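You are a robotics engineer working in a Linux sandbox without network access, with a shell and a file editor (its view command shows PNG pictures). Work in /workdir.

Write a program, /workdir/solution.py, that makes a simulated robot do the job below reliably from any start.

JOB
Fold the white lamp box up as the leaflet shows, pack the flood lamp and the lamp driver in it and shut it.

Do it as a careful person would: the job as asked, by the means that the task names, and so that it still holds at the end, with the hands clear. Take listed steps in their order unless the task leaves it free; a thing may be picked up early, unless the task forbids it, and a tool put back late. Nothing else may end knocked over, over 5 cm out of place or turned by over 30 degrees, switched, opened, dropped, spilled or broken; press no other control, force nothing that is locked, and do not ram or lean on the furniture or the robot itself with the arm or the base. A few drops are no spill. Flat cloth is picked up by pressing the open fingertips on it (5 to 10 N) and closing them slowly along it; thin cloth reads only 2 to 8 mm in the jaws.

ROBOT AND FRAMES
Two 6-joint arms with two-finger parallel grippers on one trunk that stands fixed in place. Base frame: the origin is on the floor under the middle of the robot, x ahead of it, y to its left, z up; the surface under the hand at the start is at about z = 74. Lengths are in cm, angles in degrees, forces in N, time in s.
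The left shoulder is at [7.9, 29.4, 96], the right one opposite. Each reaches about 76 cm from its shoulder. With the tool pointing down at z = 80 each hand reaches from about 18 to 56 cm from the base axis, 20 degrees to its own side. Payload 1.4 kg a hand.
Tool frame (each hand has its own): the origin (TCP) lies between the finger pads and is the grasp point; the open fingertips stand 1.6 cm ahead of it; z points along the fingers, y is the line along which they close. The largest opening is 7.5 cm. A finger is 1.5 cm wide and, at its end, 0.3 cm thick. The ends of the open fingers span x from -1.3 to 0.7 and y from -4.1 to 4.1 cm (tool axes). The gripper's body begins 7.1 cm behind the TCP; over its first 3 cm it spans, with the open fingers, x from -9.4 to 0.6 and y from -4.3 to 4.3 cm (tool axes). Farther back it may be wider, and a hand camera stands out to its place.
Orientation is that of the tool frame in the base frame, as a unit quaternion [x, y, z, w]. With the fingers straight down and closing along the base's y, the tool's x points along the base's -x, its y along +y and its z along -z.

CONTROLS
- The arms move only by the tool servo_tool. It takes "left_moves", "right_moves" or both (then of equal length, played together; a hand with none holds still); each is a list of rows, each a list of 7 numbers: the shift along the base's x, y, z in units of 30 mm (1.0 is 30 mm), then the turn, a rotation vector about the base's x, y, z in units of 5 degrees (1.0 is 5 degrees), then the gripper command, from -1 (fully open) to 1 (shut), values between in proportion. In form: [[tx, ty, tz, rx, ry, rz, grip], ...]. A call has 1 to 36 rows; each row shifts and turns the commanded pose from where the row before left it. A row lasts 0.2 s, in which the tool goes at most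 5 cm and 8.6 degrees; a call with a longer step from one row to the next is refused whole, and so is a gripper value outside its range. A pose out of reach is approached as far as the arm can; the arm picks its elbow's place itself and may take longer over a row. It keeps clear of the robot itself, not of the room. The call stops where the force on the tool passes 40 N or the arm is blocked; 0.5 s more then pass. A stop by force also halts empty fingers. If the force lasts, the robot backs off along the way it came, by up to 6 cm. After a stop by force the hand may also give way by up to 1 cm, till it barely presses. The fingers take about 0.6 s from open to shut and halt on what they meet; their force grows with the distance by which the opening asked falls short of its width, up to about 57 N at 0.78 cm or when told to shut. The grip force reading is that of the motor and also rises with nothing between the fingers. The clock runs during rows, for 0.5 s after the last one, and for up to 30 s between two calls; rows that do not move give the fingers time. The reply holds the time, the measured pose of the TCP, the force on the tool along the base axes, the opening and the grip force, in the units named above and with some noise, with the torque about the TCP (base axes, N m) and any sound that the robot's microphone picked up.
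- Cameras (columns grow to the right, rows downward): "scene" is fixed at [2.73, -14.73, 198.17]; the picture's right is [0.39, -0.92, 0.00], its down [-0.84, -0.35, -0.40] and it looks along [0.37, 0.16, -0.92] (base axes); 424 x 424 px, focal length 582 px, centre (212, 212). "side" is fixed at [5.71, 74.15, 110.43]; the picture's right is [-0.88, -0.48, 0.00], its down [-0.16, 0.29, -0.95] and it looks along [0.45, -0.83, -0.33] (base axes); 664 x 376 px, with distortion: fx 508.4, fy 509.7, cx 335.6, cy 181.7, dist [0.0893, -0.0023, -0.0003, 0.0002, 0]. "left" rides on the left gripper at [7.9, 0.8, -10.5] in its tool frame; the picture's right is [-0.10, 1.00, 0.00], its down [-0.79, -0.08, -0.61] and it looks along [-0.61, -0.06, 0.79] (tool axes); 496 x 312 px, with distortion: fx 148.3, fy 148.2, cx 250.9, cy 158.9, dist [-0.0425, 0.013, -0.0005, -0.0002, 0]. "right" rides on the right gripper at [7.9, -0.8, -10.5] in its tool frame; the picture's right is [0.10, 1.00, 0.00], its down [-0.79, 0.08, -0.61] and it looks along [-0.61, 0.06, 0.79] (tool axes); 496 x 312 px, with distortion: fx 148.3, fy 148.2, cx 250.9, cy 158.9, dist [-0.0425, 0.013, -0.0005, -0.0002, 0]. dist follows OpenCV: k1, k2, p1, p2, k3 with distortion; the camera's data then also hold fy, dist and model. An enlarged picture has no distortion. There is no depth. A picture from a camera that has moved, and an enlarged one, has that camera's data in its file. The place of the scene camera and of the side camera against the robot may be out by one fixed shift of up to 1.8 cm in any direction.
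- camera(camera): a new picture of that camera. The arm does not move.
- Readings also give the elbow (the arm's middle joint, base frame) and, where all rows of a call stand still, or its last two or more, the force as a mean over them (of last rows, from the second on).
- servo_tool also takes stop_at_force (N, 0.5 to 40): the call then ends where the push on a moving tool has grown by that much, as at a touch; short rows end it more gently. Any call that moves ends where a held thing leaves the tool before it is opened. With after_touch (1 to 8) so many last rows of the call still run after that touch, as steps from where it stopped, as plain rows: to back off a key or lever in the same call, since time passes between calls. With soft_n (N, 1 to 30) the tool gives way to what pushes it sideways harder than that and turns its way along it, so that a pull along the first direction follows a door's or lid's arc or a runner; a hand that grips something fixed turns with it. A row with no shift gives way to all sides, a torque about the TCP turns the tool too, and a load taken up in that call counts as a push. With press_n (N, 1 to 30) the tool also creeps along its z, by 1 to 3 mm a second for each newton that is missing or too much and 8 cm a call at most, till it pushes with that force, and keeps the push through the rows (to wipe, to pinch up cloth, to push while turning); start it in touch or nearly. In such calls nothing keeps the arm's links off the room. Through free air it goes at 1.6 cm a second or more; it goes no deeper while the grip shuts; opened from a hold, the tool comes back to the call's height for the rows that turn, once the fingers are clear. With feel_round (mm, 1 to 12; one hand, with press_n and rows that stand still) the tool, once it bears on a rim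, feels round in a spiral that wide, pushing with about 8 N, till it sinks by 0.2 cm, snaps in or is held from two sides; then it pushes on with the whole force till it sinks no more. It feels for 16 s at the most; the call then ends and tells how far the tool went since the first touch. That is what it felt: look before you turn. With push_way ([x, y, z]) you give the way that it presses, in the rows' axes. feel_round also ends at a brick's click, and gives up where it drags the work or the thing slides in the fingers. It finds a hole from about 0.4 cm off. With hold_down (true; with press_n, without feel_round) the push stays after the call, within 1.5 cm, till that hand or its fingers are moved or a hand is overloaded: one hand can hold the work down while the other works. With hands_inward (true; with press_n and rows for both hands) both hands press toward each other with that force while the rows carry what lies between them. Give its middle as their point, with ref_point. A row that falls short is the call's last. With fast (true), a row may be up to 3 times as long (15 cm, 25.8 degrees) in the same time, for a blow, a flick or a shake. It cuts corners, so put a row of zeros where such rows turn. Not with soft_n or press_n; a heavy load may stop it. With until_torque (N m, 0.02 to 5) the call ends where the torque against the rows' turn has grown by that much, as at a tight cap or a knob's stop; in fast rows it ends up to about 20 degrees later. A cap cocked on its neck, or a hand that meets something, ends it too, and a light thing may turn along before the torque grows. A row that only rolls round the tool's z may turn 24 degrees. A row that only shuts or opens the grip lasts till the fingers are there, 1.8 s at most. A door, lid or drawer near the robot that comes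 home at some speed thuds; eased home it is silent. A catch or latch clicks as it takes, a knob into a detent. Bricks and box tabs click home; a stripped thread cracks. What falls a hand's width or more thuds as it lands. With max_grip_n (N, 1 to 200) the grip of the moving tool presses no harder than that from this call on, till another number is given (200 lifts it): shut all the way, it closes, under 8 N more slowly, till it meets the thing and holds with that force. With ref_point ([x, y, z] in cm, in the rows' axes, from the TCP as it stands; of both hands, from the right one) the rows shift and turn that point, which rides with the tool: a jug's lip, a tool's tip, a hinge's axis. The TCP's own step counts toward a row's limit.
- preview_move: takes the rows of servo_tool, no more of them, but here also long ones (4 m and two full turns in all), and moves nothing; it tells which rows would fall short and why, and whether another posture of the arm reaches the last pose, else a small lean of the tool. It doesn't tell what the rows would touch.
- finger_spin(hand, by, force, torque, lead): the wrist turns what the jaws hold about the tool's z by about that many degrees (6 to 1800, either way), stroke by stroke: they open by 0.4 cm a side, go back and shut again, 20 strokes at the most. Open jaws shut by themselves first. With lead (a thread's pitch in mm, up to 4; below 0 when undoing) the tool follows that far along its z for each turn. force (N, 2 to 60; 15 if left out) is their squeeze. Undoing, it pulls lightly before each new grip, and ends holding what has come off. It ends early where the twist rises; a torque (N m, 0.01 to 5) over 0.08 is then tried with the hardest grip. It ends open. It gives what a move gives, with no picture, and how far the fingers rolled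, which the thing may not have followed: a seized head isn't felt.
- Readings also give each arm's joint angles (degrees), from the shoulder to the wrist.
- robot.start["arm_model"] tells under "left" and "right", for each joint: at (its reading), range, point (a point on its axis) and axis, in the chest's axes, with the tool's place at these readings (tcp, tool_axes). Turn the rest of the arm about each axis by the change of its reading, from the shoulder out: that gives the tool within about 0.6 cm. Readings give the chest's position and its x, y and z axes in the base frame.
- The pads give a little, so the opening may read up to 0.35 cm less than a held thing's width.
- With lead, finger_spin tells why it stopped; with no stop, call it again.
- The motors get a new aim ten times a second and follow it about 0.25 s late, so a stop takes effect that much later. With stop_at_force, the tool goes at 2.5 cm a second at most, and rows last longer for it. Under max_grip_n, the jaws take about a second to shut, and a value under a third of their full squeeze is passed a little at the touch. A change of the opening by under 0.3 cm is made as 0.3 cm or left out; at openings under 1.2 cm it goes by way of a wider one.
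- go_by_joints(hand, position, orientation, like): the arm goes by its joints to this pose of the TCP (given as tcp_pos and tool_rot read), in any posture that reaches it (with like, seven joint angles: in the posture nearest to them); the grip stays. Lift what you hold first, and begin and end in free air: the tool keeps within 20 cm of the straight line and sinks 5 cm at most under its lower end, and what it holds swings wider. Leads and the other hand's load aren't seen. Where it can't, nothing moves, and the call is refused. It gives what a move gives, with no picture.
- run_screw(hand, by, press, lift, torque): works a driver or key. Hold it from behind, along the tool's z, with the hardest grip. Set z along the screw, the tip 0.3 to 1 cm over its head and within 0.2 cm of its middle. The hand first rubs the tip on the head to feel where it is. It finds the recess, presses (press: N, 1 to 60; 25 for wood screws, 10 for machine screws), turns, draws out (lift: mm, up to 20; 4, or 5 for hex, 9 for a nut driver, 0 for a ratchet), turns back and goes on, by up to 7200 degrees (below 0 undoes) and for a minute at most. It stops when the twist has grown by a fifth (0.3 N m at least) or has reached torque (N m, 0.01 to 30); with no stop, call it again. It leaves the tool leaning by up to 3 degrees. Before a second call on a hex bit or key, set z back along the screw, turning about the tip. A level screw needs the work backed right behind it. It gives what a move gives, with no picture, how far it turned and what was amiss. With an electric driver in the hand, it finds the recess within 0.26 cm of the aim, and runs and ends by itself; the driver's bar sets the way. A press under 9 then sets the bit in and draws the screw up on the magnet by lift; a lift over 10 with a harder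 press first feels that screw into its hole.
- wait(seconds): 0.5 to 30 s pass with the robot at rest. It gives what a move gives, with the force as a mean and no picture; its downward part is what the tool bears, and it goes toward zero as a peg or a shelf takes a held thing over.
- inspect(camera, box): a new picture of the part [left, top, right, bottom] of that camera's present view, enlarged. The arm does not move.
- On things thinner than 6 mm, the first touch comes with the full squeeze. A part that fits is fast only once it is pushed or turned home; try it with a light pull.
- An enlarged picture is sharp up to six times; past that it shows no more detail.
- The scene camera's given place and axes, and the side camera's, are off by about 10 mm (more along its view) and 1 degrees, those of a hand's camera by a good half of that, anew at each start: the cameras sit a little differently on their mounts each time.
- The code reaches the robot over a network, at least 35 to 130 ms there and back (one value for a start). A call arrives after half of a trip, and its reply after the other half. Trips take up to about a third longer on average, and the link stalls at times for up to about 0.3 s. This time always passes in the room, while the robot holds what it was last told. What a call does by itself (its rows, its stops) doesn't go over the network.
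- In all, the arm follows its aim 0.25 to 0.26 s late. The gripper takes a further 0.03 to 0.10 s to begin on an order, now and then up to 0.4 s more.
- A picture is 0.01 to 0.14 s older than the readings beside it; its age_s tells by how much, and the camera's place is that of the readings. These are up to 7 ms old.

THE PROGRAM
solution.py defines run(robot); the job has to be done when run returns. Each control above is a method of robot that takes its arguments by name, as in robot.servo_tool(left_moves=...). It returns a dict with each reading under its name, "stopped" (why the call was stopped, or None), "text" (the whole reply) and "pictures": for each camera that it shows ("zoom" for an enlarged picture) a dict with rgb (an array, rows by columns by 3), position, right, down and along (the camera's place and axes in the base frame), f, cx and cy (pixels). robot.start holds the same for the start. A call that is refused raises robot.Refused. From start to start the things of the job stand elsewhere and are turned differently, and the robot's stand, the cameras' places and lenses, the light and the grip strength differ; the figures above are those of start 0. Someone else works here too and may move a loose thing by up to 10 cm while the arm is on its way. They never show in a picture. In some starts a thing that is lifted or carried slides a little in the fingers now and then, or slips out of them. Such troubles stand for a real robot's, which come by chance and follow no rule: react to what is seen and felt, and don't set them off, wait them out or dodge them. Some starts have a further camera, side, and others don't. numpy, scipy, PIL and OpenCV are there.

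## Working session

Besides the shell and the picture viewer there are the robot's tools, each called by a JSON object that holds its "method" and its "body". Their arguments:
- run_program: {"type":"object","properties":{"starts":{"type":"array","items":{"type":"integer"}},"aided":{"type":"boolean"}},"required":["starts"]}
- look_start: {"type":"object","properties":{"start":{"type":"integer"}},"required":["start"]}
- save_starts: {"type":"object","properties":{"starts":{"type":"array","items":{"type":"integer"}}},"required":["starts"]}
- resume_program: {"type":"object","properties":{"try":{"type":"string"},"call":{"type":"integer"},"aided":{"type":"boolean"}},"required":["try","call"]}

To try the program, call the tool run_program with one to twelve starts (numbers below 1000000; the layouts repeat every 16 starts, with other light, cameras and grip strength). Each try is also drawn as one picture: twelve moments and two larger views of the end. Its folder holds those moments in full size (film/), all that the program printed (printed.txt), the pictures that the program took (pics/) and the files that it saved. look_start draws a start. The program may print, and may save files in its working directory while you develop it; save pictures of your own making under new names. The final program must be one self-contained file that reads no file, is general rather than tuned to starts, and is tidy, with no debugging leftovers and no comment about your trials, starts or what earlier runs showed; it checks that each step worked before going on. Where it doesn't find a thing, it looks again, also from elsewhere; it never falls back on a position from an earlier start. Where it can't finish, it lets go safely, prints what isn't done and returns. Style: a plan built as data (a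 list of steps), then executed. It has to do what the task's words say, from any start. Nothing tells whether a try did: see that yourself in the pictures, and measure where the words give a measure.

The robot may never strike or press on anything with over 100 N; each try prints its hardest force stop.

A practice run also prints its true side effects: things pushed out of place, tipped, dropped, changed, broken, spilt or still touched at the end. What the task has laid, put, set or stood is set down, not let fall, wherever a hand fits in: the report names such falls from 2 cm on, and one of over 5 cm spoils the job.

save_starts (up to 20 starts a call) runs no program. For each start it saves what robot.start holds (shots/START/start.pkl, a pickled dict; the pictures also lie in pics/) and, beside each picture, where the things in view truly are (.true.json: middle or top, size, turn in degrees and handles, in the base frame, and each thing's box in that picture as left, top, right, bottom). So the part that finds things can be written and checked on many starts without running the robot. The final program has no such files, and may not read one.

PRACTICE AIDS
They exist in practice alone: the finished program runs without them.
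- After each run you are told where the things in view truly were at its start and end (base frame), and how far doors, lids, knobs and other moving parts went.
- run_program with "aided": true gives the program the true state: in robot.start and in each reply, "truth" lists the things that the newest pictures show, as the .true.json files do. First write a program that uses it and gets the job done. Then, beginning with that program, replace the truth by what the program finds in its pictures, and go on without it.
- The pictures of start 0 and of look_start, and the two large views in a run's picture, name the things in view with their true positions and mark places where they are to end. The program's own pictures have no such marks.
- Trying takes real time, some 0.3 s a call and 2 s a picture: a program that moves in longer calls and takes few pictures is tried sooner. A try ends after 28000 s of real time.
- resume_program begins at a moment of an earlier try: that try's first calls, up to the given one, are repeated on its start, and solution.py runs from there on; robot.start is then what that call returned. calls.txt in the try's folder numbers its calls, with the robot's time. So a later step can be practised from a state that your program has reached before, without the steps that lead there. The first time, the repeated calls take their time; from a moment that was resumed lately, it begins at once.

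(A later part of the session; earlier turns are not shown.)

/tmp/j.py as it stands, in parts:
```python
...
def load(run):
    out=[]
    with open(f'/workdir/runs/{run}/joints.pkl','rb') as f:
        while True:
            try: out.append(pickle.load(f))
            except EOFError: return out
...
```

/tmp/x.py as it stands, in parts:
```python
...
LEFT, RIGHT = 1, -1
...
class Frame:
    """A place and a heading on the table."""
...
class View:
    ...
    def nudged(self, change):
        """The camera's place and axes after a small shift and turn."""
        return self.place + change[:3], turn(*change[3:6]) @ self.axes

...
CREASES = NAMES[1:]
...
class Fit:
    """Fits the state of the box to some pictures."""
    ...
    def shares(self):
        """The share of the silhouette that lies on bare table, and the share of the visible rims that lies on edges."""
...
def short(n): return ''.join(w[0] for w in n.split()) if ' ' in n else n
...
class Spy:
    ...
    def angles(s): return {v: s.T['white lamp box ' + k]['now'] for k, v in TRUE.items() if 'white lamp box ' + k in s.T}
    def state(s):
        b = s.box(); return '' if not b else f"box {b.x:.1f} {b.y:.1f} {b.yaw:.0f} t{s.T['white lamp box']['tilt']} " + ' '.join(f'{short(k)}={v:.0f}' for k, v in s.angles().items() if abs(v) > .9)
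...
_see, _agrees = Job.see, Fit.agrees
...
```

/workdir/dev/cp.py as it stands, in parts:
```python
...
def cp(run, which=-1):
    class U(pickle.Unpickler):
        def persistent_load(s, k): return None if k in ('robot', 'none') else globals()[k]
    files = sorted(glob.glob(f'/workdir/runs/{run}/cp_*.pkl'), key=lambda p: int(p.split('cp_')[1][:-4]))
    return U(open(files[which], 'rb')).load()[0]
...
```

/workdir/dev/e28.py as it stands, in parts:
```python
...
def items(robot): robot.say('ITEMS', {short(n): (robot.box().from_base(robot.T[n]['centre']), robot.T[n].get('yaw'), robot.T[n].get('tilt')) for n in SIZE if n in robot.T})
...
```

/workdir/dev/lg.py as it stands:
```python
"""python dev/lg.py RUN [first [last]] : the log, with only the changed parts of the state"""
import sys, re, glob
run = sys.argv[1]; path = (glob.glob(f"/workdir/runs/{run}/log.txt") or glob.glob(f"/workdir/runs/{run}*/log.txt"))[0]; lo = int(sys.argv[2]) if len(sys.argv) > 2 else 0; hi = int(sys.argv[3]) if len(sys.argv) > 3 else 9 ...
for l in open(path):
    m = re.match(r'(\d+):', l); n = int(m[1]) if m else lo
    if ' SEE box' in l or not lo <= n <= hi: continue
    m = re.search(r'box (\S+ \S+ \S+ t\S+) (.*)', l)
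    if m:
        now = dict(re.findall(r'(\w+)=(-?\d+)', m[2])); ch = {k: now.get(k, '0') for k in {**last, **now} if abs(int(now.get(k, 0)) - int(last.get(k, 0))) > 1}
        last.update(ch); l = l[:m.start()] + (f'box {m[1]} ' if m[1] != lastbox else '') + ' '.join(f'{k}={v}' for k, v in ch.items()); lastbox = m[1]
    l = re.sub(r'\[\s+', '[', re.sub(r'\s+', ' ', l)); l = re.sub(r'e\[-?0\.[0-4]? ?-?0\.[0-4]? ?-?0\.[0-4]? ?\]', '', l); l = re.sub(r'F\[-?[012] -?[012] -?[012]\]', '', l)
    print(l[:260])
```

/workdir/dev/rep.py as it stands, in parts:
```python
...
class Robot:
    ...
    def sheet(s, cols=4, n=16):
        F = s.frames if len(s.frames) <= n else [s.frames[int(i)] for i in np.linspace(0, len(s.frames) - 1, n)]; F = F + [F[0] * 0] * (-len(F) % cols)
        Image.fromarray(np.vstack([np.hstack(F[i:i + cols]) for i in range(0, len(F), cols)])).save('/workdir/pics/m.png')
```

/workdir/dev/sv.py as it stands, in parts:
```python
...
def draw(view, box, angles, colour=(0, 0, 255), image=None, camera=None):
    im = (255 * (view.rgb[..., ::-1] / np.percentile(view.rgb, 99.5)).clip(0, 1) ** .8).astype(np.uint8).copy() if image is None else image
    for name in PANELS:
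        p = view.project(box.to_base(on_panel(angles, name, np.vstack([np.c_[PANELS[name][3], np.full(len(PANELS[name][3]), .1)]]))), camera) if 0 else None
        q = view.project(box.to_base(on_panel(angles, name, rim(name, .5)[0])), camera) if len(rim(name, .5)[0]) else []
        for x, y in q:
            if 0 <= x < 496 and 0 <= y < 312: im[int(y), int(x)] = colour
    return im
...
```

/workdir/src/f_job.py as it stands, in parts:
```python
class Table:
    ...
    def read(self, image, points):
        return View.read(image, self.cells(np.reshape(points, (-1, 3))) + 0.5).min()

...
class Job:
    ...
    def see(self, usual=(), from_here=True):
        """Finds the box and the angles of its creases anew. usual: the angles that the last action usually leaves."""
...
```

```bash
cd /workdir; cut -c1-240 runs/066_start300/log.txt | tail -60; echo; python dev/lg.py 067_start205 | grep -A32 SABOT | cut -c1-200 | head -90
```

```text
322:0s DO direct
323:596s   l[-4.7 19.5 15.1]e[0.5 0.4 0.1]F[-1  0  0] box 39.7 -0.2 0 t0 front=90 back=90 tuck=63 lfe=90 lbe=90 lw=79 lo=90 lt=90 li=89 rfe=90 rbe=90 rw=90 ro=90 rt=94 ri=86
325:596s SAW (38.8,0.0,-0.7) err -0.3 0.3 -0.6 0.000/0.77
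325:596s SEE box 39.7 -0.2 0 t0 front=90 back=90 tuck=63 lfe=90 lbe=90 lw=79 lo=90 lt=90 li=89 rfe=90 rbe=90 rw=90 ro=90 rt=94 ri=86
326:600s   l[-1.6 16.  22. ]e[0.4 0.  0. ]F[1 1 1] r[ 7.2 -0.9 13.5]e[-0.1  0.1 -0.3]F[ 1 -1  1] box 39.7 -0.2 0 t0 front=90 back=90 tuck=63 lfe=90 lbe=90 lw=79 lo=90 lt=90 li=89 rfe=90 rbe=90 rw=90 ro=90 rt=94 ri=86
327:602s   l[ 2.5 -1.4 19.7]e[ 0.2 -0.4  0.1]F[-1  0  0] box 39.7 -0.2 0 t0 front=90 back=90 tuck=63 lfe=90 lbe=90 lw=79 lo=90 lt=90 li=89 rfe=90 rbe=90 rw=90 ro=90 rt=94 ri=86
328:605s   l[ 0.5 -1.1 14.5]e[ 1.1 -0.1  0.7]F[0 0 3] box 39.7 -0.2 0 t0 front=90 back=91 lid=10 tuck=113 lfe=90 lbe=90 lw=79 lo=90 lt=90 li=89 rfe=90 rbe=90 rw=90 ro=90 rt=94 ri=86
329:607s   r[ 4.6 -1.1 13.5]e[ 0.4 -0.1 -0.2]F[ 2  0 -1] box 39.7 -0.2 0 t0 front=90 back=91 lid=9 tuck=113 lfe=90 lbe=90 lw=79 lo=90 lt=90 li=89 rfe=90 rbe=90 rw=90 ro=90 rt=94 ri=86
330:611s   l[-3.3 -1.3  8.2]e[ 0.9 -0.3  0.6]F[ 0 -1  1] r[ 2.1 -0.4 11.6]e[4.  0.5 2.5]F[ 5 -1  6] box 39.6 -0.2 0 t5 front=90 back=91 lid=24 tuck=121 lfe=90 lbe=90 lw=78 lo=90 lt=97 li=83 rfe=90 rbe=90 rw=90 ro=90 rt=94 ri=86
331:613s   l[-8.1 -0.5  8.6]e[-0.1  0.5 -0.4]F[0 0 0] box 39.5 -0.2 0 t9 front=90 back=91 lid=23 tuck=70 lfe=90 lbe=90 lw=78 lo=90 lt=97 li=83 rfe=90 rbe=90 rw=90 ro=90 rt=94 ri=86
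332:614s   l[-5.7 18.3 13.7]e[ 0.3  0.3 -0.3]F[ 0  0 -1] box 39.5 -0.1 0 t9 front=90 back=91 lid=23 tuck=70 lfe=90 lbe=90 lw=78 lo=90 lt=97 li=83 rfe=90 rbe=90 rw=90 ro=90 rt=94 ri=86
333:619s   r[  5.1 -19.1  18. ]e[ 0.1 -0.1 -0. ]F[ 2 -1  0] box 39.5 -0.2 0 t0 front=90 back=91 lid=23 tuck=69 lfe=90 lbe=90 lw=78 lo=90 lt=97 li=83 rfe=90 rbe=90 rw=90 ro=90 rt=94 ri=86
334:622s   l[-6.8 24.  15.9]e[ 0.3  0.1 -0.1]F[-2  0  0] r[ -6.4 -23.9  16.1]e[0.  0.2 0.1]F[1 0 1] box 39.5 -0.2 0 t0 front=90 back=91 lid=23 tuck=69 lfe=90 lbe=90 lw=78 lo=90 lt=97 li=83 rfe=90 rbe=90 rw=90 ro=90 rt=94 ri=86
336:622s SAW (38.5,-0.1,-0.3) err -0.4 0.2 -0.2 lid-10 tuck-26 0.000/0.72
336:622s SEE box 39.5 -0.2 0 t0 front=90 back=91 lid=23 tuck=69 lfe=90 lbe=90 lw=78 lo=90 lt=97 li=83 rfe=90 rbe=90 rw=90 ro=90 rt=94 ri=86
337:627s   r[-5.  -6.1  9.1]e[0.1 0.1 0.1]F[-2 -2  0] l[ 1.9 20.8 15. ]e[-0.1 -0.2  0. ]F[-1 -1  0] box 39.6 -0.1 0 t0 front=90 back=90 lid=7 tuck=80 lfe=90 lbe=90 lw=78 lo=90 lt=97 li=83 rfe=90 rbe=89 rw=90 ro=90 rt=94 ri=86
338:628s   r[-5.3 -4.   4.3]e[-0.2 -0.  -0.2]F[1 0 1] box 39.6 -0.1 0 t0 front=90 back=89 lid=8 tuck=82 lfe=90 lbe=90 lw=78 lo=90 lt=97 li=84 rfe=90 rbe=89 rw=90 ro=90 rt=94 ri=86
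339:631s   r[-5.  -3.9  4.3]e[ 0.1  0.1 -0.2]F[ 0 -1  2] box 39.6 -0.2 0 t0 front=89 back=89 lid=8 tuck=70 lfe=90 lbe=90 lw=78 lo=90 lt=97 li=84 rfe=89 rbe=89 rw=90 ro=90 rt=94 ri=86
341:631s SAW (38.5,-0.0,-0.6) err -0.5 0.3 -0.4 tuck-26 0.003/0.62
341:631s SEE box 39.6 -0.2 0 t0 front=89 back=89 lid=8 tuck=70 lfe=90 lbe=90 lw=78 lo=90 lt=97 li=84 rfe=89 rbe=89 rw=90 ro=90 rt=94 ri=86
342:634s   l[ 7.5 15.7  9.9]e[-0.1  0.2 -0.6]F[-2  0  0] box 39.6 -0.2 0 t0 front=89 back=89 lid=8 tuck=70 lfe=90 lbe=90 lw=78 lo=90 lt=96 li=84 rfe=89 rbe=89 rw=90 ro=90 rt=94 ri=86
343:635s   l[ 7.5 11.   9.7]e[-0.1 -0.2 -0.1]F[ 2  0 -1] box 39.6 -0.2 0 t0 front=89 back=89 lid=8 tuck=70 lfe=90 lbe=90 lw=78 lo=90 lt=96 li=84 rfe=89 rbe=89 rw=90 ro=90 rt=94 ri=86
344:641s   l[4.9 4.6 9.9]e[ 0.2 -0.3  0.1]F[-1  2  0] box 39.7 -0.2 -1 t0 front=89 back=89 lid=6 tuck=70 lfe=90 lbe=89 lw=161 lo=90 lt=96 li=84 rfe=89 rbe=89 rw=90 ro=90 rt=93 ri=86
345:645s   l[ 2.1 21.  15.3]e[ 0.1 -0.   0.3]F[ 0  0 -1] box 39.7 -0.2 -1 t0 front=89 back=89 lid=7 tuck=69 lfe=90 lbe=89 lw=161 lo=90 lt=96 li=84 rfe=89 rbe=89 rw=90 ro=90 rt=93 ri=86
346:648s   l[-3.3 21.5 13.9]e[-0.3  0.  -0.1]F[1 0 1] box 39.7 -0.2 -1 t0 front=89 back=89 lid=7 tuck=69 lfe=90 lbe=89 lw=161 lo=90 lt=96 li=84 rfe=89 rbe=89 rw=90 ro=90 rt=93 ri=86
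348:648s SAW (38.4,-0.2,-0.8) err -0.6 0.1 0.4 tuck-26 lw-73 0.004/0.69
348:648s SEE box 39.7 -0.2 -1 t0 front=89 back=89 lid=7 tuck=69 lfe=90 lbe=89 lw=161 lo=90 lt=96 li=84 rfe=89 rbe=89 rw=90 ro=90 rt=93 ri=86
348:648s DO 32 fold the tuck flap
349:652s   l[ 3.1  2.2 20.3]e[-0.1  0.2 -0.3]F[0 0 0] box 39.7 -0.2 -1 t0 front=89 back=89 lid=7 tuck=69 lfe=90 lbe=89 lw=90 lo=90 lt=96 li=84 rfe=89 rbe=89 rw=90 ro=90 rt=93 ri=86
350:655s   l[ 1.5  2.3 14. ]e[0.9 0.2 0.2]F[-2  0  3] box 39.7 -0.2 -1 t0 front=89 back=88 lid=4 tuck=119 lfe=90 lbe=89 lw=90 lo=90 lt=96 li=84 rfe=89 rbe=89 rw=90 ro=90 rt=93 ri=86
351:659s   l[ 0.2 17.  22. ]e[ 0.2  0.  -0. ]F[-2 -1  0] box 39.7 -0.2 -1 t0 front=89 back=88 lid=9 tuck=96 lfe=90 lbe=89 lw=90 lo=90 lt=96 li=84 rfe=89 rbe=89 rw=90 ro=90 rt=93 ri=86
353:659s SAW (38.5,-0.2,-1.0) err -0.6 0.1 0.1 0.004/0.72
353:659s SEE box 39.7 -0.2 -1 t0 front=89 back=88 lid=9 tuck=96 lfe=90 lbe=89 lw=90 lo=90 lt=96 li=84 rfe=89 rbe=89 rw=90 ro=90 rt=93 ri=86
353:659s DO 32 shut the lid
354:663s   r[ -4.4 -19.   14.8]e[ 0.4 -0.  -0.2]F[-1  0 -1] box 39.7 -0.2 -1 t0 front=89 back=88 lid=8 tuck=65 lfe=90 lbe=89 lw=90 lo=90 lt=96 li=84 rfe=89 rbe=89 rw=90 ro=90 rt=93 ri=86
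356:663s SAW (38.4,-0.4,-1.4) err -0.7 -0.0 -0.3 tuck+35 0.002/0.73
356:663s SEE box 39.7 -0.2 -1 t0 front=89 back=88 lid=8 tuck=65 lfe=90 lbe=89 lw=90 lo=90 lt=96 li=84 rfe=89 rbe=89 rw=90 ro=90 rt=93 ri=86
357:669s   l[-1.6 15.9 22.1]e[ 0.4 -0.1  0.1]F[1 0 1] r[ 6.2 -1.2 13.4]e[-0.3 -0.2 -0.7]F[0 0 0] box 39.7 -0.2 -1 t0 front=89 back=89 lid=8 tuck=65 lfe=90 lbe=89 lw=90 lo=90 lt=96 li=84 rfe=89 rbe=89 rw=90 ro=90 rt=93 ri=86
358:670s   l[-0.7 -1.  16.7]e[-0.3  0.  -0.2]F[-2  2 -1] box 39.7 -0.2 -1 t0 front=89 back=89 lid=7 tuck=69 lfe=90 lbe=89 lw=90 lo=90 lt=96 li=84 rfe=89 rbe=89 rw=90 ro=90 rt=93 ri=86
359:673s   l[-0.7 -0.9 13.2]e[ 0.5  0.1 -0.1]F[0 0 1] box 39.7 -0.2 -1 t0 front=89 back=89 lid=7 tuck=70 lfe=90 lbe=89 lw=90 lo=90 lt=96 li=84 rfe=89 rbe=89 rw=90 ro=90 rt=93 ri=86
360:674s   r[ 5.3 -1.4 13.5]e[ 1.7 -0.5 -0.2]F[4 0 0] box 39.5 -0.3 -2 t0 front=89 back=90 lid=7 tuck=71 lfe=90 lbe=89 lw=90 lo=90 lt=96 li=84 rfe=89 rbe=90 rw=90 ro=90 rt=93 ri=86
362:679s   l[-5.5 -0.8  6.6]e[-1.3  0.3 -1. ]F[-4 -1 -1] r[ 1.5 -0.6 11.1]e[3.4 0.3 2.1]F[ 3 -2  8] box 39.4 -0.3 -2 t0 front=90 back=91 lid=38 tuck=91 lfe=90 lbe=89 lw=90 lo=90 lt=96 li=84 rfe=90 rbe=90 rw=90 ro=90 rt=93 ri=86
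363:680s   l[-8.9 -0.6  8.3]e[-0.9  0.4 -0.7]F[ 0 -1 -2] box 39.2 -0.3 -3 t0 front=90 back=91 lid=54 tuck=38 lfe=90 lbe=89 lw=90 lo=90 lt=96 li=84 rfe=90 rbe=90 rw=90 ro=90 rt=93 ri=86
364:682s   l[-6.1 18.3 14. ]e[-0.1  0.4  0. ]F[ 0  0 -1] box 36.7 2.8 -33 t0 front=90 back=91 lid=36 tuck=62 lfe=90 lbe=89 lw=89 lo=90 lt=96 li=84 rfe=90 rbe=90 rw=89 ro=90 rt=93 ri=86
365:687s   r[  4.7 -19.1  18.2]e[-0.3 -0.1  0.2]F[-1  1  1] box 36.6 2.8 -33 t0 front=90 back=91 lid=26 tuck=62 lfe=90 lbe=90 lw=89 lo=90 lt=96 li=84 rfe=90 rbe=90 rw=89 ro=90 rt=93 ri=86
366:690s   l[-6.9 24.3 15.9]e[ 0.1  0.1 -0.1]F[-2  1 -1] r[ -5.8 -23.8  16. ]e[ 0.  0. -0.]F[ 2 -1  0] box 36.6 2.8 -33 t0 front=90 back=91 lid=26 tuck=62 lfe=90 lbe=90 lw=89 lo=90 lt=96 li=84 rfe=90 rbe=90 rw=89 ro=90 rt=93 ri=86
369:692s   l[-7.  24.3 15.9]e[-0.   0.1 -0.1]F[-1  0  0] r[ -5.8 -23.9  16. ]e[ 0.  -0.1 -0. ]F[0 0 1] box 36.6 2.8 -33 t0 front=90 back=91 lid=26 tuck=62 lfe=90 lbe=90 lw=89 lo=90 lt=96 li=84 rfe=90 rbe=90 rw=89 ro=90 rt=93 ri=86
372:698s   l[-6.7 16.9 20.3]e[ 0.1 -0.3  0.3]F[ 0 -1 -1] r[ -6.2 -16.6  20.2]e[-0.2  0.2  0.2]F[ 0  0 -1] box 36.6 2.8 -33 t0 front=90 back=91 lid=26 tuck=62 lfe=90 lbe=90 lw=89 lo=90 lt=96 li=84 rfe=90 rbe=90 rw=89 ro=90 rt=93 ri=86
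374:698s SAW (38.4,-0.4,-1.4) err 2.4 -3.0 31.7 lid-17 tuck+38 0.140/0.48! 0.033/0.68! 0.023/0.72!
374:698s SEE box 36.6 2.8 -33 t0 front=90 back=91 lid=26 tuck=62 lfe=90 lbe=90 lw=89 lo=90 lt=96 li=84 rfe=90 rbe=90 rw=89 ro=90 rt=93 ri=86
374:698s FAILED 32 shut the lid the box is not to be made out box 36.6 2.8 -33 t0 front=90 back=91 lid=26 tuck=62 lfe=90 lbe=90 lw=89 lo=90 lt=96 li=84 rfe=90 rbe=90 rw=89 ro=90 rt=93 ri=86
374:698s CP failed box 36.6 2.8 -33 t0 front=90 back=91 lid=26 tuck=62 lfe=90 lbe=90 lw=89 lo=90 lt=96 li=84 rfe=90 rbe=90 rw=89 ro=90 rt=93 ri=86

169:336s SABOTAGE 
170:343s r[-1.9 -14.8 7.6] 
171:344s r[-1.4 -14.8 7.7] 
172:346s r[-1.6 -8. 5.2] ro=78
173:350s r[-1.6 -7.9 3. ] rfe=89 rbe=89 rt=84 ri=83 ro=89
174:352s TEXT stopped in row 3 (right hand): the held thing left the tool; the commanded pose is now the measured one 
175:353s l[-1.1 4.3 -0.2]e[-1.1 0.4 -0.4]F[-2 -1 16] rt=75 ri=105
176:354s r[-1.6 -8.2 3.1] 
177:355s r[-1.6 -8.2 3.1] 
178:358s r[-2.1 -8.2 2.8]F[1 -1 14] 
179:359s r[-2.2 -8.3 2.6]e[-0.5 0.1 -0.4]F[2 1 17] 
180:360s TEXT heard: click 
180:360s r[-2.4 -8.5 2.3]e[-0.7 -0.1 -0.7]F[2 2 20] rt=88 ri=92
182:364s r[-1.6 -8.4 2.9] front=88 back=88 rt=90 ri=90
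183:367s r[-3.1 -21.9 14. ] 
185:367s SAW (39.7,-1.0,-4.2) err -0.3 0.1 -0.9 0.000/0.82 
185:367s CP after 18 
185:367s DO 22 lift the end of the left side wall 
186:372s l[-4.6 21.5 13.3]e[-0.6 0.3 -0.7] 
189:378s r[-1.2 -4. 5. ] l[-3.2 21.5 14. ] 
190:379s r[-0.6 -3.9 0.9] 
191:381s r[-0.7 -3.9 0. ]F[2 2 12] 
193:381s SAW (39.6,-1.2,-4.4) err -0.4 -0.1 -1.0 0.003/0.74 
194:384s l[-2.6 22.4 0.6] 
195:386s l[-2.5 22.5 -0.3]F[-1 -1 13] 
196:390s l[-2.5 21.1 -0.2]e[-0.1 -0.5 -0.2]F[-1 12 5] 
197:393s l[-2.5 17. 5.7]e[-0. 0.5 0.9]F[-3 4 7] box 41.1 -1.7 -4 t0 lt=4 li=68
198:394s l[-2.5 24.1 4.8]e[0.1 0.5 -0.2] lt=0 li=32
200:394s SAW (39.5,-1.4,-4.1) err -0.4 0.0 -0.8 0.002/0.68 
200:394s CP after 22 
200:394s DO 23 raise the left side wall 
201:398s l[-2.3 18.8 2.1] 
202:400s l[-2. 18.2 2.6]e[-0.1 -0.9 0.3]F[0 1 3] li=42
--
216:425s SABOTAGE 
217:430s l[-2. 14.6 7.5] li=33
218:431s l[-1.7 14.7 7.7] 
219:433s l[-1.3 7.7 4.9] li=40 lo=88
220:438s l[-1.6 8.1 2.9] lt=87 li=80 lo=90
221:439s l[-1.4 8.5 3.2] box 40.7 -1.6 -1 t0 lfe=92 lt=72 li=105
222:441s l[-1.5 8.6 3.1]F[3 -1 -3] lfe=90 li=107
223:443s l[-1.9 8.7 2.7]F[2 -1 14] 
224:444s l[-2.2 8.8 2.4]e[-0.5 0.5 -0.6]F[3 -3 16] lt=74
225:446s TEXT heard: click 
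225:446s l[-2.3 8.8 2.2]e[-0.6 0.5 -0.8]F[3 -2 22] lt=92 li=88
227:450s l[-1.6 8.6 2.8] box 40.7 -1.5 -1 t0 lbe=89 li=86
228:453s l[-3.1 21.8 14. ] 
230:453s SAW (39.1,-1.4,-0.5) err -0.4 -0.2 -0.2 0.003/0.72 
230:453s CP after 25 
230:453s ALL DONE 
```

```bash
cd /workdir; cat src/e_track.py; cat dev/ts.py
```

```text
NAMES = list(PANELS)
CREASES = NAMES[1:]
SPACING, TURNS = 0.4, 12
CAMERA_SPREAD = vec(0.25, 0.25, 0.25, 0.5, 0.5, 0.5)


def panel_rims():
    """Points along all cut edges and creases of the flat blank: place, direction, panel, and whether on that panel's crease."""
    rows = []
    for index, name in enumerate(NAMES):
        for point, way in zip(*rim(name, SPACING)):
            beyond = [other for other in NAMES if other != name
                      and cv2.pointPolygonTest(np.float32(PANELS[other][3]), tuple(map(float, (point + 0.08 * way)[:2])), False) > 0]
            if not any(PANELS[other][0] == name for other in beyond):
                rows.append((point, np.cross([0, 0, 1], way), index, PANELS[name][0] in beyond))
    return tuple(map(np.array, zip(*rows)))


def panel_map():
    """For each square millimetre of the flat blank, the number of its panel."""
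    numbers = np.full((600, 600), -1, np.int16)
    for index, name in enumerate(NAMES):
        cv2.fillPoly(numbers, [np.int32(np.round(np.array(PANELS[name][3])[:, ::-1] * 10 + 300))], index)
    return numbers


RIM, ALONG_RIM, RIM_PANEL, ON_CREASE = panel_rims()
PANEL_MAP = panel_map()
BORDER, BORDER_PANEL = map(np.concatenate, zip(*(
    ([(*(a + (b - a) * share), CARD / 2) for a, b in zip(outline, np.roll(outline, -1, axis=0)) for share in (0, 1 / 3, 2 / 3)], [index] * 3 * len(outline))
    for index, outline in enumerate(np.array(panel[3]) for panel in PANELS.values()))))


class Shape:
    """The box in the base frame, for a state: x, y, heading and the angles of all creases."""

    def __init__(self, state):
        box, places = Frame(*state[:3]), folded(dict(zip(CREASES, state[3:])))
        self.axes = box.axes @ np.array([places[name][0] for name in NAMES])
        self.shifts = box.to_base([places[name][1] for name in NAMES])
        self.points = self.placed(RIM, RIM_PANEL)
        self.sharp = ~ON_CREASE | (np.abs(np.r_[0, state[3:]][RIM_PANEL]) > 25)

    def placed(self, points, panels):
        return np.einsum('nij,nj->ni', self.axes[panels], points) + self.shifts[panels]

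    def visible(self, eye):
        """Which rim points no other panel hides."""
        local = (np.vstack([eye, self.points])[None] - self.shifts[:, None]) @ self.axes - [0, 0, CARD / 2]
        rays = local[:, 1:] - local[:, :1]
        share = -local[:, :1, 2] / (rays[..., 2] + 1e-9)
        panel, point = np.nonzero((share > 0) & (share < 1 - 0.45 / np.linalg.norm(self.points - eye, axis=1)))
        cells = np.clip((local[panel, 0, :2] + share[panel, point, None] * rays[panel, point, :2]) * 10 + 300.5, 0, 599).astype(int)
        seen = self.sharp.copy()
        seen[point[(PANEL_MAP[cells[:, 0], cells[:, 1]] == panel) & (panel != RIM_PANEL[point])]] = False
        return seen


def edge_filters():
    y, x = np.mgrid[-8:9, -8:9]
    for angle in np.arange(TURNS) * 180 / TURNS:
        along, across = x * cos(angle) + y * sin(angle), y * cos(angle) - x * sin(angle)
        kernel = across * np.exp(-0.5 * (along / 3) ** 2 - 0.5 * across ** 2)
        yield np.float32(2 * kernel / np.abs(kernel).sum())


class Evidence:
    """What a picture says about the box: its straight edges in each direction, and where something white hides the table."""

    def __init__(self, view, table, box):
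        self.view, self.nudge = view, np.zeros(6)
        self.scale = view.focal[0] / min(np.linalg.norm(view.place - box.origin) ** 2 / 25, 25)
        white = np.percentile(view.light, 97)
        shade = np.log(view.light + 0.2 * white)
        steps = np.array([np.abs(cv2.filter2D(shade, -1, kernel)) for kernel in edge_filters()])
        steps = np.maximum(steps - 0.6 * steps.max(axis=0), 0) * 2.5
        faint = max(0.03, 5 * np.median(steps.max(axis=0)[view.light > 0.5 * white]))
        self.edges = np.log1p((steps / faint) ** 2).clip(0, 6).astype(np.float32)
        self.near_edge = np.array([cv2.GaussianBlur(cv2.dilate(np.minimum(layer / 1.4, 1), np.ones((3, 3))), (0, 0), 0.8) for layer in self.edges])
        height, width = view.light.shape
        pixels = np.dstack(np.meshgrid(np.arange(2.0, width, 4), np.arange(2.0, height, 4)))
        rooms = [View.read(table.room_ahead if z > TABLE else table.room, table.cells(view.on_level(pixels, z)) + 0.5)
                 for z in np.linspace(TABLE, min(TABLE + 12, view.place[2]), 5)]
        on_table = cv2.resize(np.min(rooms, axis=0), (width, height)) > 1.5
        green = view.green - np.median(view.green[view.light > 0.8 * white])
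        self.hiding = (np.float32((green < 0.05) & (view.light > 0.35 * white) & on_table) - (green > 0.12)) * view.clear

    def trace(self, shape):
        """The visible rim points: their numbers, pixels, direction in the picture, apparent length in cm and pixels to a cm."""
        camera = self.view.nudged(self.nudge)
        index = np.flatnonzero(shape.visible(camera[0]))
        pixels = self.view.project(shape.points[index], camera)
        inside = self.view.read(self.view.clear, np.vstack([pixels, [0, 0]]))[:-1] > 0.99
        index, pixels = index[inside], pixels[inside]
        ways = self.view.project(shape.placed(RIM[index] + 0.1 * ALONG_RIM[index], RIM_PANEL[index]), camera) - pixels
        rays = shape.points[index] - camera[0]
        scale = self.view.focal[0] / np.linalg.norm(rays, axis=1)
        facing = np.abs(np.sum(shape.axes[RIM_PANEL[index], :, 2] * rays, axis=1)) / np.linalg.norm(rays, axis=1)
        length = SPACING * np.minimum(np.linalg.norm(ways, axis=1) * 10 / scale, 1) * np.minimum(0.5 + 4 * facing, 1)
        return index, pixels, np.degrees(np.arctan2(ways[:, 1], ways[:, 0])), length, scale

    @staticmethod
    def read(layers, pixels, directions):
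        layer = np.round(directions * TURNS / 180).astype(int) % TURNS
        return layers[layer, np.clip(pixels[..., 1].astype(int), 0, layers.shape[1] - 1), np.clip(pixels[..., 0].astype(int), 0, layers.shape[2] - 1)]

    def silhouette(self, shape):
        border = np.int32((self.view.project(shape.placed(BORDER, BORDER_PANEL), self.view.nudged(self.nudge)) - 0.5) * 16)
        covered = np.zeros(self.hiding.shape, np.uint8)
        for index in range(len(NAMES)):
            cv2.fillPoly(covered, [border[BORDER_PANEL == index]], 1, shift=4)
        return covered

    def score(self, shape):
        """How well the shape agrees with the picture, in cm of edge."""
        _, pixels, directions, length, _ = self.trace(shape)
        edges = length @ (self.read(self.near_edge, pixels, directions) - 0.35)
        return edges + cv2.sumElems(cv2.bitwise_and(self.hiding, self.hiding, mask=self.silhouette(shape)))[0] / self.scale ** 2

    def matches(self, shape, reach):
        """For each visible rim point with an edge within reach (cm): its number, that edge's pixel, its normal and its weight."""
        index, pixels, directions, length, scale = self.trace(shape)
        normals, shares = np.c_[-sin(directions), cos(directions)], np.linspace(-1, 1, 31)
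        line = pixels[:, None] + normals[:, None] * (np.maximum(reach * scale, 2.5)[:, None] * shares)[..., None]
        edges = self.read(self.edges, line, directions[:, None])
        best = np.argmax(edges * (1 - 0.6 * np.abs(shares)), axis=1)
        rows = np.arange(len(index))
        near = edges ** 4 * (np.linalg.norm(line - line[rows, best, None], axis=2) < 1.6) + 1e-9
        targets = np.sum(line * near[..., None], axis=1) / near.sum(axis=1)[:, None]
        found = edges[rows, best] > 0.7
        return index[found], targets[found], (normals / np.hypot(0.6, 0.12 * scale)[:, None])[found], length[found] / 2.5


class Fit:
    """Fits the state of the box to some pictures."""

    def __init__(self, views, table, expected, spread):
        self.pictures = [Evidence(view, table, Frame(*expected[:3])) for view in views]
        self.expected, self.spread, self.state = expected, spread, expected.copy()

    def score(self, state):
        shape = Shape(state)
        return sum(picture.score(shape) for picture in self.pictures) - np.sum(np.log1p(((state - self.expected) / self.spread) ** 2))

    def choose(self, changes):
        best = max(changes, key=lambda change: self.score(self.state + change))
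        self.state = self.state + best
        return best.any()

    def shift(self, sizes):
        """Moves and turns the whole box, in ever smaller steps."""
        for size in sizes:
            steps = np.eye(len(self.state))[:3] * vec(size, size, 4 * size)[:, None]
            for _ in range(8):
                if not self.choose([0 * steps[0], *steps, *-steps]):
                    break

    def scan(self, name, angles):
        number = 3 + CREASES.index(name)
        self.choose(np.outer(np.r_[0, angles - self.state[number]], np.eye(len(self.state))[number]))

    def refine(self, reaches):
        """Least squares on the distances between rims and edges, with the cameras allowed to be a little off."""
        start, count = self.state.copy(), len(self.state)
        middle = np.r_[np.where(np.abs(start - self.expected) < 2 * self.spread, self.expected, start), np.zeros(6 * len(self.pictures))]
        spread = np.r_[self.spread, np.tile(CAMERA_SPREAD, len(self.pictures))]
        for reach in reaches:
            shape = Shape(self.state)
            matches = [picture.matches(shape, reach) for picture in self.pictures]

            def misfit(values):
                points = Shape(values[:count]).points
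                return np.concatenate([np.sum((picture.view.project(points[index], picture.view.nudged(nudge)) - targets) * normals, axis=1)
                                       for picture, nudge, (index, targets, normals, _) in zip(self.pictures, values[count:].reshape(-1, 6), matches)])
            values = np.r_[self.state, np.ravel([picture.nudge for picture in self.pictures])]
            errors, lengths = misfit(values), np.concatenate([match[3] for match in matches])
            slopes = np.array([misfit(values + 0.01 * step) - errors for step in np.diag(spread)]).T * 100
            change, off = np.zeros(len(values)), (values - middle) / spread
            for _ in range(6):
                weights = lengths / (1 + ((errors + slopes @ change) / max(1.2, 3 * reach)) ** 2)
                change = -np.linalg.solve(slopes.T * weights @ slopes + np.eye(len(values)), slopes.T * weights @ errors + off)
            values += change * spread
            self.state = values[:count]
            for picture, nudge in zip(self.pictures, values[count:].reshape(-1, 6)):
                picture.nudge = nudge

    def settle(self, starts, loose):
        """From states that are about in the right place to the exact one. The loose creases are tried at every angle."""
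        def scan():
            for name in loose:
                self.scan(name, np.arange(-30 * ('ear' in name), 125, 5))
        found = []
        for self.state in starts:
            self.shift((2, 1, 0.5))
            scan()
            found.append(self.state)
        self.state = max(found, key=self.score)
        self.refine((1, 0.6))
        scan()
        self.refine((0.5, 0.3))

    def search(self, start):
        """The rough state of a box that may be far from where it was expected."""
        self.spread, found = np.r_[8, 8, 30, self.spread[3:]], []
        for yaw in (0, -25, 25, -50, 50):
            self.state = start + yaw * np.eye(len(start))[2]
            self.shift((8, 4, 2))
            found.append(self.state)
        return max(found, key=self.score)

    def shares(self):
        """The share of the silhouette that lies on bare table, and the share of the visible rims that lies on edges."""
        shape, inside, lengths, on_edges = Shape(self.state), [], [], []
        for picture in self.pictures:
            _, pixels, directions, length, _ = picture.trace(shape)
            inside += list(picture.hiding[cv2.erode(picture.silhouette(shape), np.ones((3, 3))) > 0])
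            lengths += list(length)
            on_edges += list(picture.read(picture.near_edge, pixels, directions))
        return (np.sum(np.less(inside, 0)) + 1) / (np.count_nonzero(inside) + 1), np.dot(lengths, on_edges) / (sum(lengths) + 10)

    def agrees(self):
        on_table, on_edges = self.shares()
        as_expected = np.all(np.abs(self.state - self.expected)[:3] < (1.2, 1.2, 5))
        return on_table < 0.015 and on_edges > (0.42 if as_expected else 0.54)
"""python dev/ts.py RUN[:n,n] ... : Job.see replayed on saved pictures (first look only), from the state the program had"""
exec(open('/workdir/dev/cp.py').read())
cv2.setNumThreads(1)
def usual_of(title):
    s = 'left' if 'left' in title else 'right'
    if 'end of the lid' in title: return {'tuck': 36}
    if 'raise the back' in title: return {'back': 43, 'tuck': 8}
    if 'raise the front' in title: return {'front': 35}
    if 'front and back' in title: return {'front': 82, 'back': 88, **{n: -14 for n in CREASES if 'ear' in n}}
    if ' ear in' in title: return {title[9:-3]: 90}
    if 'front wall upright' in title: return {'front': 89}
    if 'back wall upright' in title: return {'back': 91}
    if 'lift the end' in title: return {f'{s} inner': 32}
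    if 'raise the' in title: return {f'{s} outer': 43, f'{s} inner': 16}
    if 'crease' in title: return {f'{s} top': 52, f'{s} inner': 40, f'{s} outer': 49}
    if 'roll' in title or 'lock' in title: return {f'{s} outer': 90, f'{s} top': 90, f'{s} inner': 90}
    if 'wing' in title: return {f'{s} wing': 86}
    if 'tuck' in title: return {'tuck': 65}
    if 'shut' in title: return {'lid': 91, 'tuck': 88}
    return {}
def cases(run):
    L = [l.split() for l in open(f'/workdir/runs/{run}/log.txt') if re.match(r'\d+:\d+s (DO|SAW|FAILED|ALL|  [lr]\[)', l)]
    out, title, step = [], '', 0
    for i, l in enumerate(L):
        if l[1] == 'DO': step, title = int(l[2]), ' '.join(l[3:])
        if l[1] != 'SAW': continue
        n = int(l[0].split(':')[0]); looks = len([w for w in l if re.match(r'\d\.\d+/', w)])
        final = i + 1 == len(L) or L[i + 1][1] in ('DO', 'FAILED', 'ALL')
        nxt = next((int(m[2]) for m in L[i + 1:] if m[1] == 'DO'), 99)
        k = nxt if final and ('roll' in title or 'lock' in title) else step
        files = sorted((f for f in glob.glob(f'/workdir/runs/{run}/v_*1.pkl') if int(os.path.basename(f)[2:5]) <= n))[-2:]
        out.append(dict(run=run, n=n, step=step, title=title, usual=usual_of(title) if final else {}, locked={s for s, m in ((RIGHT, 19), (LEFT, 26)) if k > m}, files=files))
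    return out
class Enough(Exception): pass
JOBS = {}
def replay(c, pictures=False):
    if c['run'] not in JOBS: JOBS[c['run']] = cp(c['run'], 0)
    job = JOBS[c['run']]; views = [load(f) for f in c['files']]; d = views[0].d; T = d['truth']; b = T['white lamp box']
    job.box, job.angles, job.locked = Frame(*d['box']), dict(d['angles']), c['locked']
    true_box = Frame(*d['gauge']).moved(*b['centre'][:2], wrap(b['yaw'] + 90)); true = {**dict.fromkeys(CREASES, 0), **{v: T['white lamp box ' + k]['now'] for k, v in TRUE.items() if 'white lamp box ' + k in T}}
    job.eyes.look = lambda side: views[side == RIGHT]
    def stop(): raise Enough
    job.let_go = stop; fits = []
    if not hasattr(Fit, '_agrees'): Fit._agrees = Fit.agrees
    Fit.agrees = lambda f: (fits.append(f), f._agrees())[1]
    t = time.process_time(); ok = True
    try: job.see(c['usual'])
    except Enough: ok = False
    fit = fits[-1]; tv = np.r_[true_box.x, true_box.y, true_box.yaw, [true[n] for n in CREASES]]; err = fit.state - tv; err[2] = wrap(err[2])
    for side in ('left', 'right'): i = 3 + CREASES.index(side + ' top'); err[i + 1] += err[i]; err[i] = 0
    r = dict(c, ok=ok, err=err, true=tv, quality=fit.shares(), time=time.process_time() - t, fit=fit if pictures else None, views=views if pictures else None)
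    if pictures: r['ims'] = [draw(p.view, Frame(*fit.state[:3]), dict(zip(CREASES, fit.state[3:])), camera=p.view.nudged(p.nudge)) for p in fit.pictures]
    return r
def show(r, limit=8):
    bad = {short(n): f"{r['true'][3 + i]:.0f}{r['err'][3 + i]:+.0f}" for i, n in enumerate(CREASES) if abs(r['err'][3 + i]) > limit}
    if bad or not r['ok'] or np.hypot(*r['err'][:2]) > 1 or abs(r['err'][2]) > 2.5 or r['fit']:
        print(r['run'][:3] + '_' + r['run'][9:], r['n'], 'step', r['step'], 'F' if r['usual'] else ' ', r['err'][:3], *[f'{k}:{v}' for k, v in bad.items()], f"{r['quality'][0]:.3f}/{r['quality'][1]:.2f}", '' if r['ok'] else 'REJECTED')
if __name__ == '__main__':
    from multiprocessing import Pool
    C, pictures = [], ':' in sys.argv[1]
    for a in sys.argv[1:]:
        for d in sorted(glob.glob('/workdir/runs/' + a.split(':')[0])): C += [c for c in cases(os.path.basename(d)) if not pictures or str(c['n']) in a.split(':')[1].split(',')]
    if pictures: R = [replay(c, True) for c in C]; sheet(sum((r['ims'] for r in R), []), 2, 1.5 if len(R) < 4 else 1)
    else:
        with Pool(2) as p: R = p.map(replay, C, 8)
    for r in R: show(r, float(os.environ.get('LIMIT', 8)))
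    E = np.array([r['err'] for r in R if r['ok']] or [np.zeros(19)]); print(len(R), 'rms', np.sqrt((E[:, :3] ** 2).mean(0)).round(2), {short(n): round(v, 1) for n, v in zip(CREASES, np.sqrt((E[:, 3:] ** 2).mean(0)))}, f"{np.mean([r['time'] for r in R]):.1f}s")
```

```bash
cd /workdir; ls runs/066_start300/v_37*; cat dev/cp.py; cat > /tmp/far.py <<'EOF'
import sys
sys.argv=['x']
src=open('/workdir/dev/ts.py').read().split("if __name__ == '__main__':")[0]
exec(src)
job = cp('060_start300', 0)
files = sorted(glob.glob('/workdir/runs/066_start300/v_37*.pkl'))
print(files)
ims=[]
for pair in (files[:2], files[2:]):
    views=[load(f) for f in pair]; d=views[0].d
    job.box, job.angles, job.locked = Frame(*d['box']), dict(d['angles']), {LEFT,RIGHT}
    print({short(k):round(v) for k,v in job.angles.items()})
    job.look_from=lambda *a: views; job.let_go=lambda:None
    fits=[]
    if not hasattr(Fit, '_agrees'): Fit._agrees = Fit.agrees
    Fit.agrees = lambda f: (fits.append(f), f._agrees())[1]
    try: job.see({'lid':20,'tuck':65}, from_here=False)
    except Trouble as t: print(t)
    f=fits[0]; print(f.state.round(1), f.shares())
    ims+=[draw(p.view, Frame(*f.state[:3]), dict(zip(CREASES, f.state[3:])), camera=p.view.nudged(p.nudge)) for p in f.pictures]
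sheet(ims,2,1.4)
EOF
OMP_NUM_THREADS=1 python /tmp/far.py
```

```text
runs/066_start300/v_371_left2.pkl
runs/066_start300/v_371_right2.pkl
runs/066_start300/v_374_left3.pkl
runs/066_start300/v_374_right3.pkl
exec(open('/workdir/dev/sv.py').read().split("if __name__")[0])
from PIL import Image
def cp(run, which=-1):
    class U(pickle.Unpickler):
        def persistent_load(s, k): return None if k in ('robot', 'none') else globals()[k]
    files = sorted(glob.glob(f'/workdir/runs/{run}/cp_*.pkl'), key=lambda p: int(p.split('cp_')[1][:-4]))
    return U(open(files[which], 'rb')).load()[0]
def pic(job, path, side, gap=7.5):
    d = json.load(open(path[:-4] + '.json')); d['rgb'] = np.asarray(Image.open(path).convert('RGB')); view = View(d); cam = job.eyes.cameras[side]
    view.side, view.joints = side, cam.joints(view); job.eyes.place(view); job.arms[side].gap = gap; job.eyes.mask(view, job.arms[side], False); return view
['/workdir/runs/066_start300/v_371_left2.pkl', '/workdir/runs/066_start300/v_371_right2.pkl', '/workdir/runs/066_start300/v_374_left3.pkl', '/workdir/runs/066_start300/v_374_right3.pkl']
{'back': 90, 'front': 89, 'lid': 8, 'tuck': 100, 'lfe': 90, 'lbe': 90, 'lw': 88, 'lo': 91, 'lt': 90, 'li': 90, 'rfe': 90, 'rbe': 90, 'rw': 91, 'ro': 91, 'rt': 90, 'ri': 90}
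[ 35.6   2.7 -33.5  89.6  89.2  28.3  60.4  89.7  89.8  88.2  90.9  89.8  89.9  89.6  89.8  88.1  90.9  89.6  89.7] (np.float64(0.00019850131507121235), np.float64(0.7737346602261174))
{'back': 90, 'front': 89, 'lid': 8, 'tuck': 100, 'lfe': 90, 'lbe': 90, 'lw': 88, 'lo': 91, 'lt': 90, 'li': 90, 'rfe': 90, 'rbe': 90, 'rw': 91, 'ro': 91, 'rt': 90, 'ri': 90}
[ 35.8   3.1 146.2  89.7  89.2  22.5 100.8  89.7  89.8  84.   91.   89.8  89.9  89.7  89.8  90.7  90.9  89.6  89.7] (np.float64(0.013820151274628817), np.float64(0.727409367007447))
```

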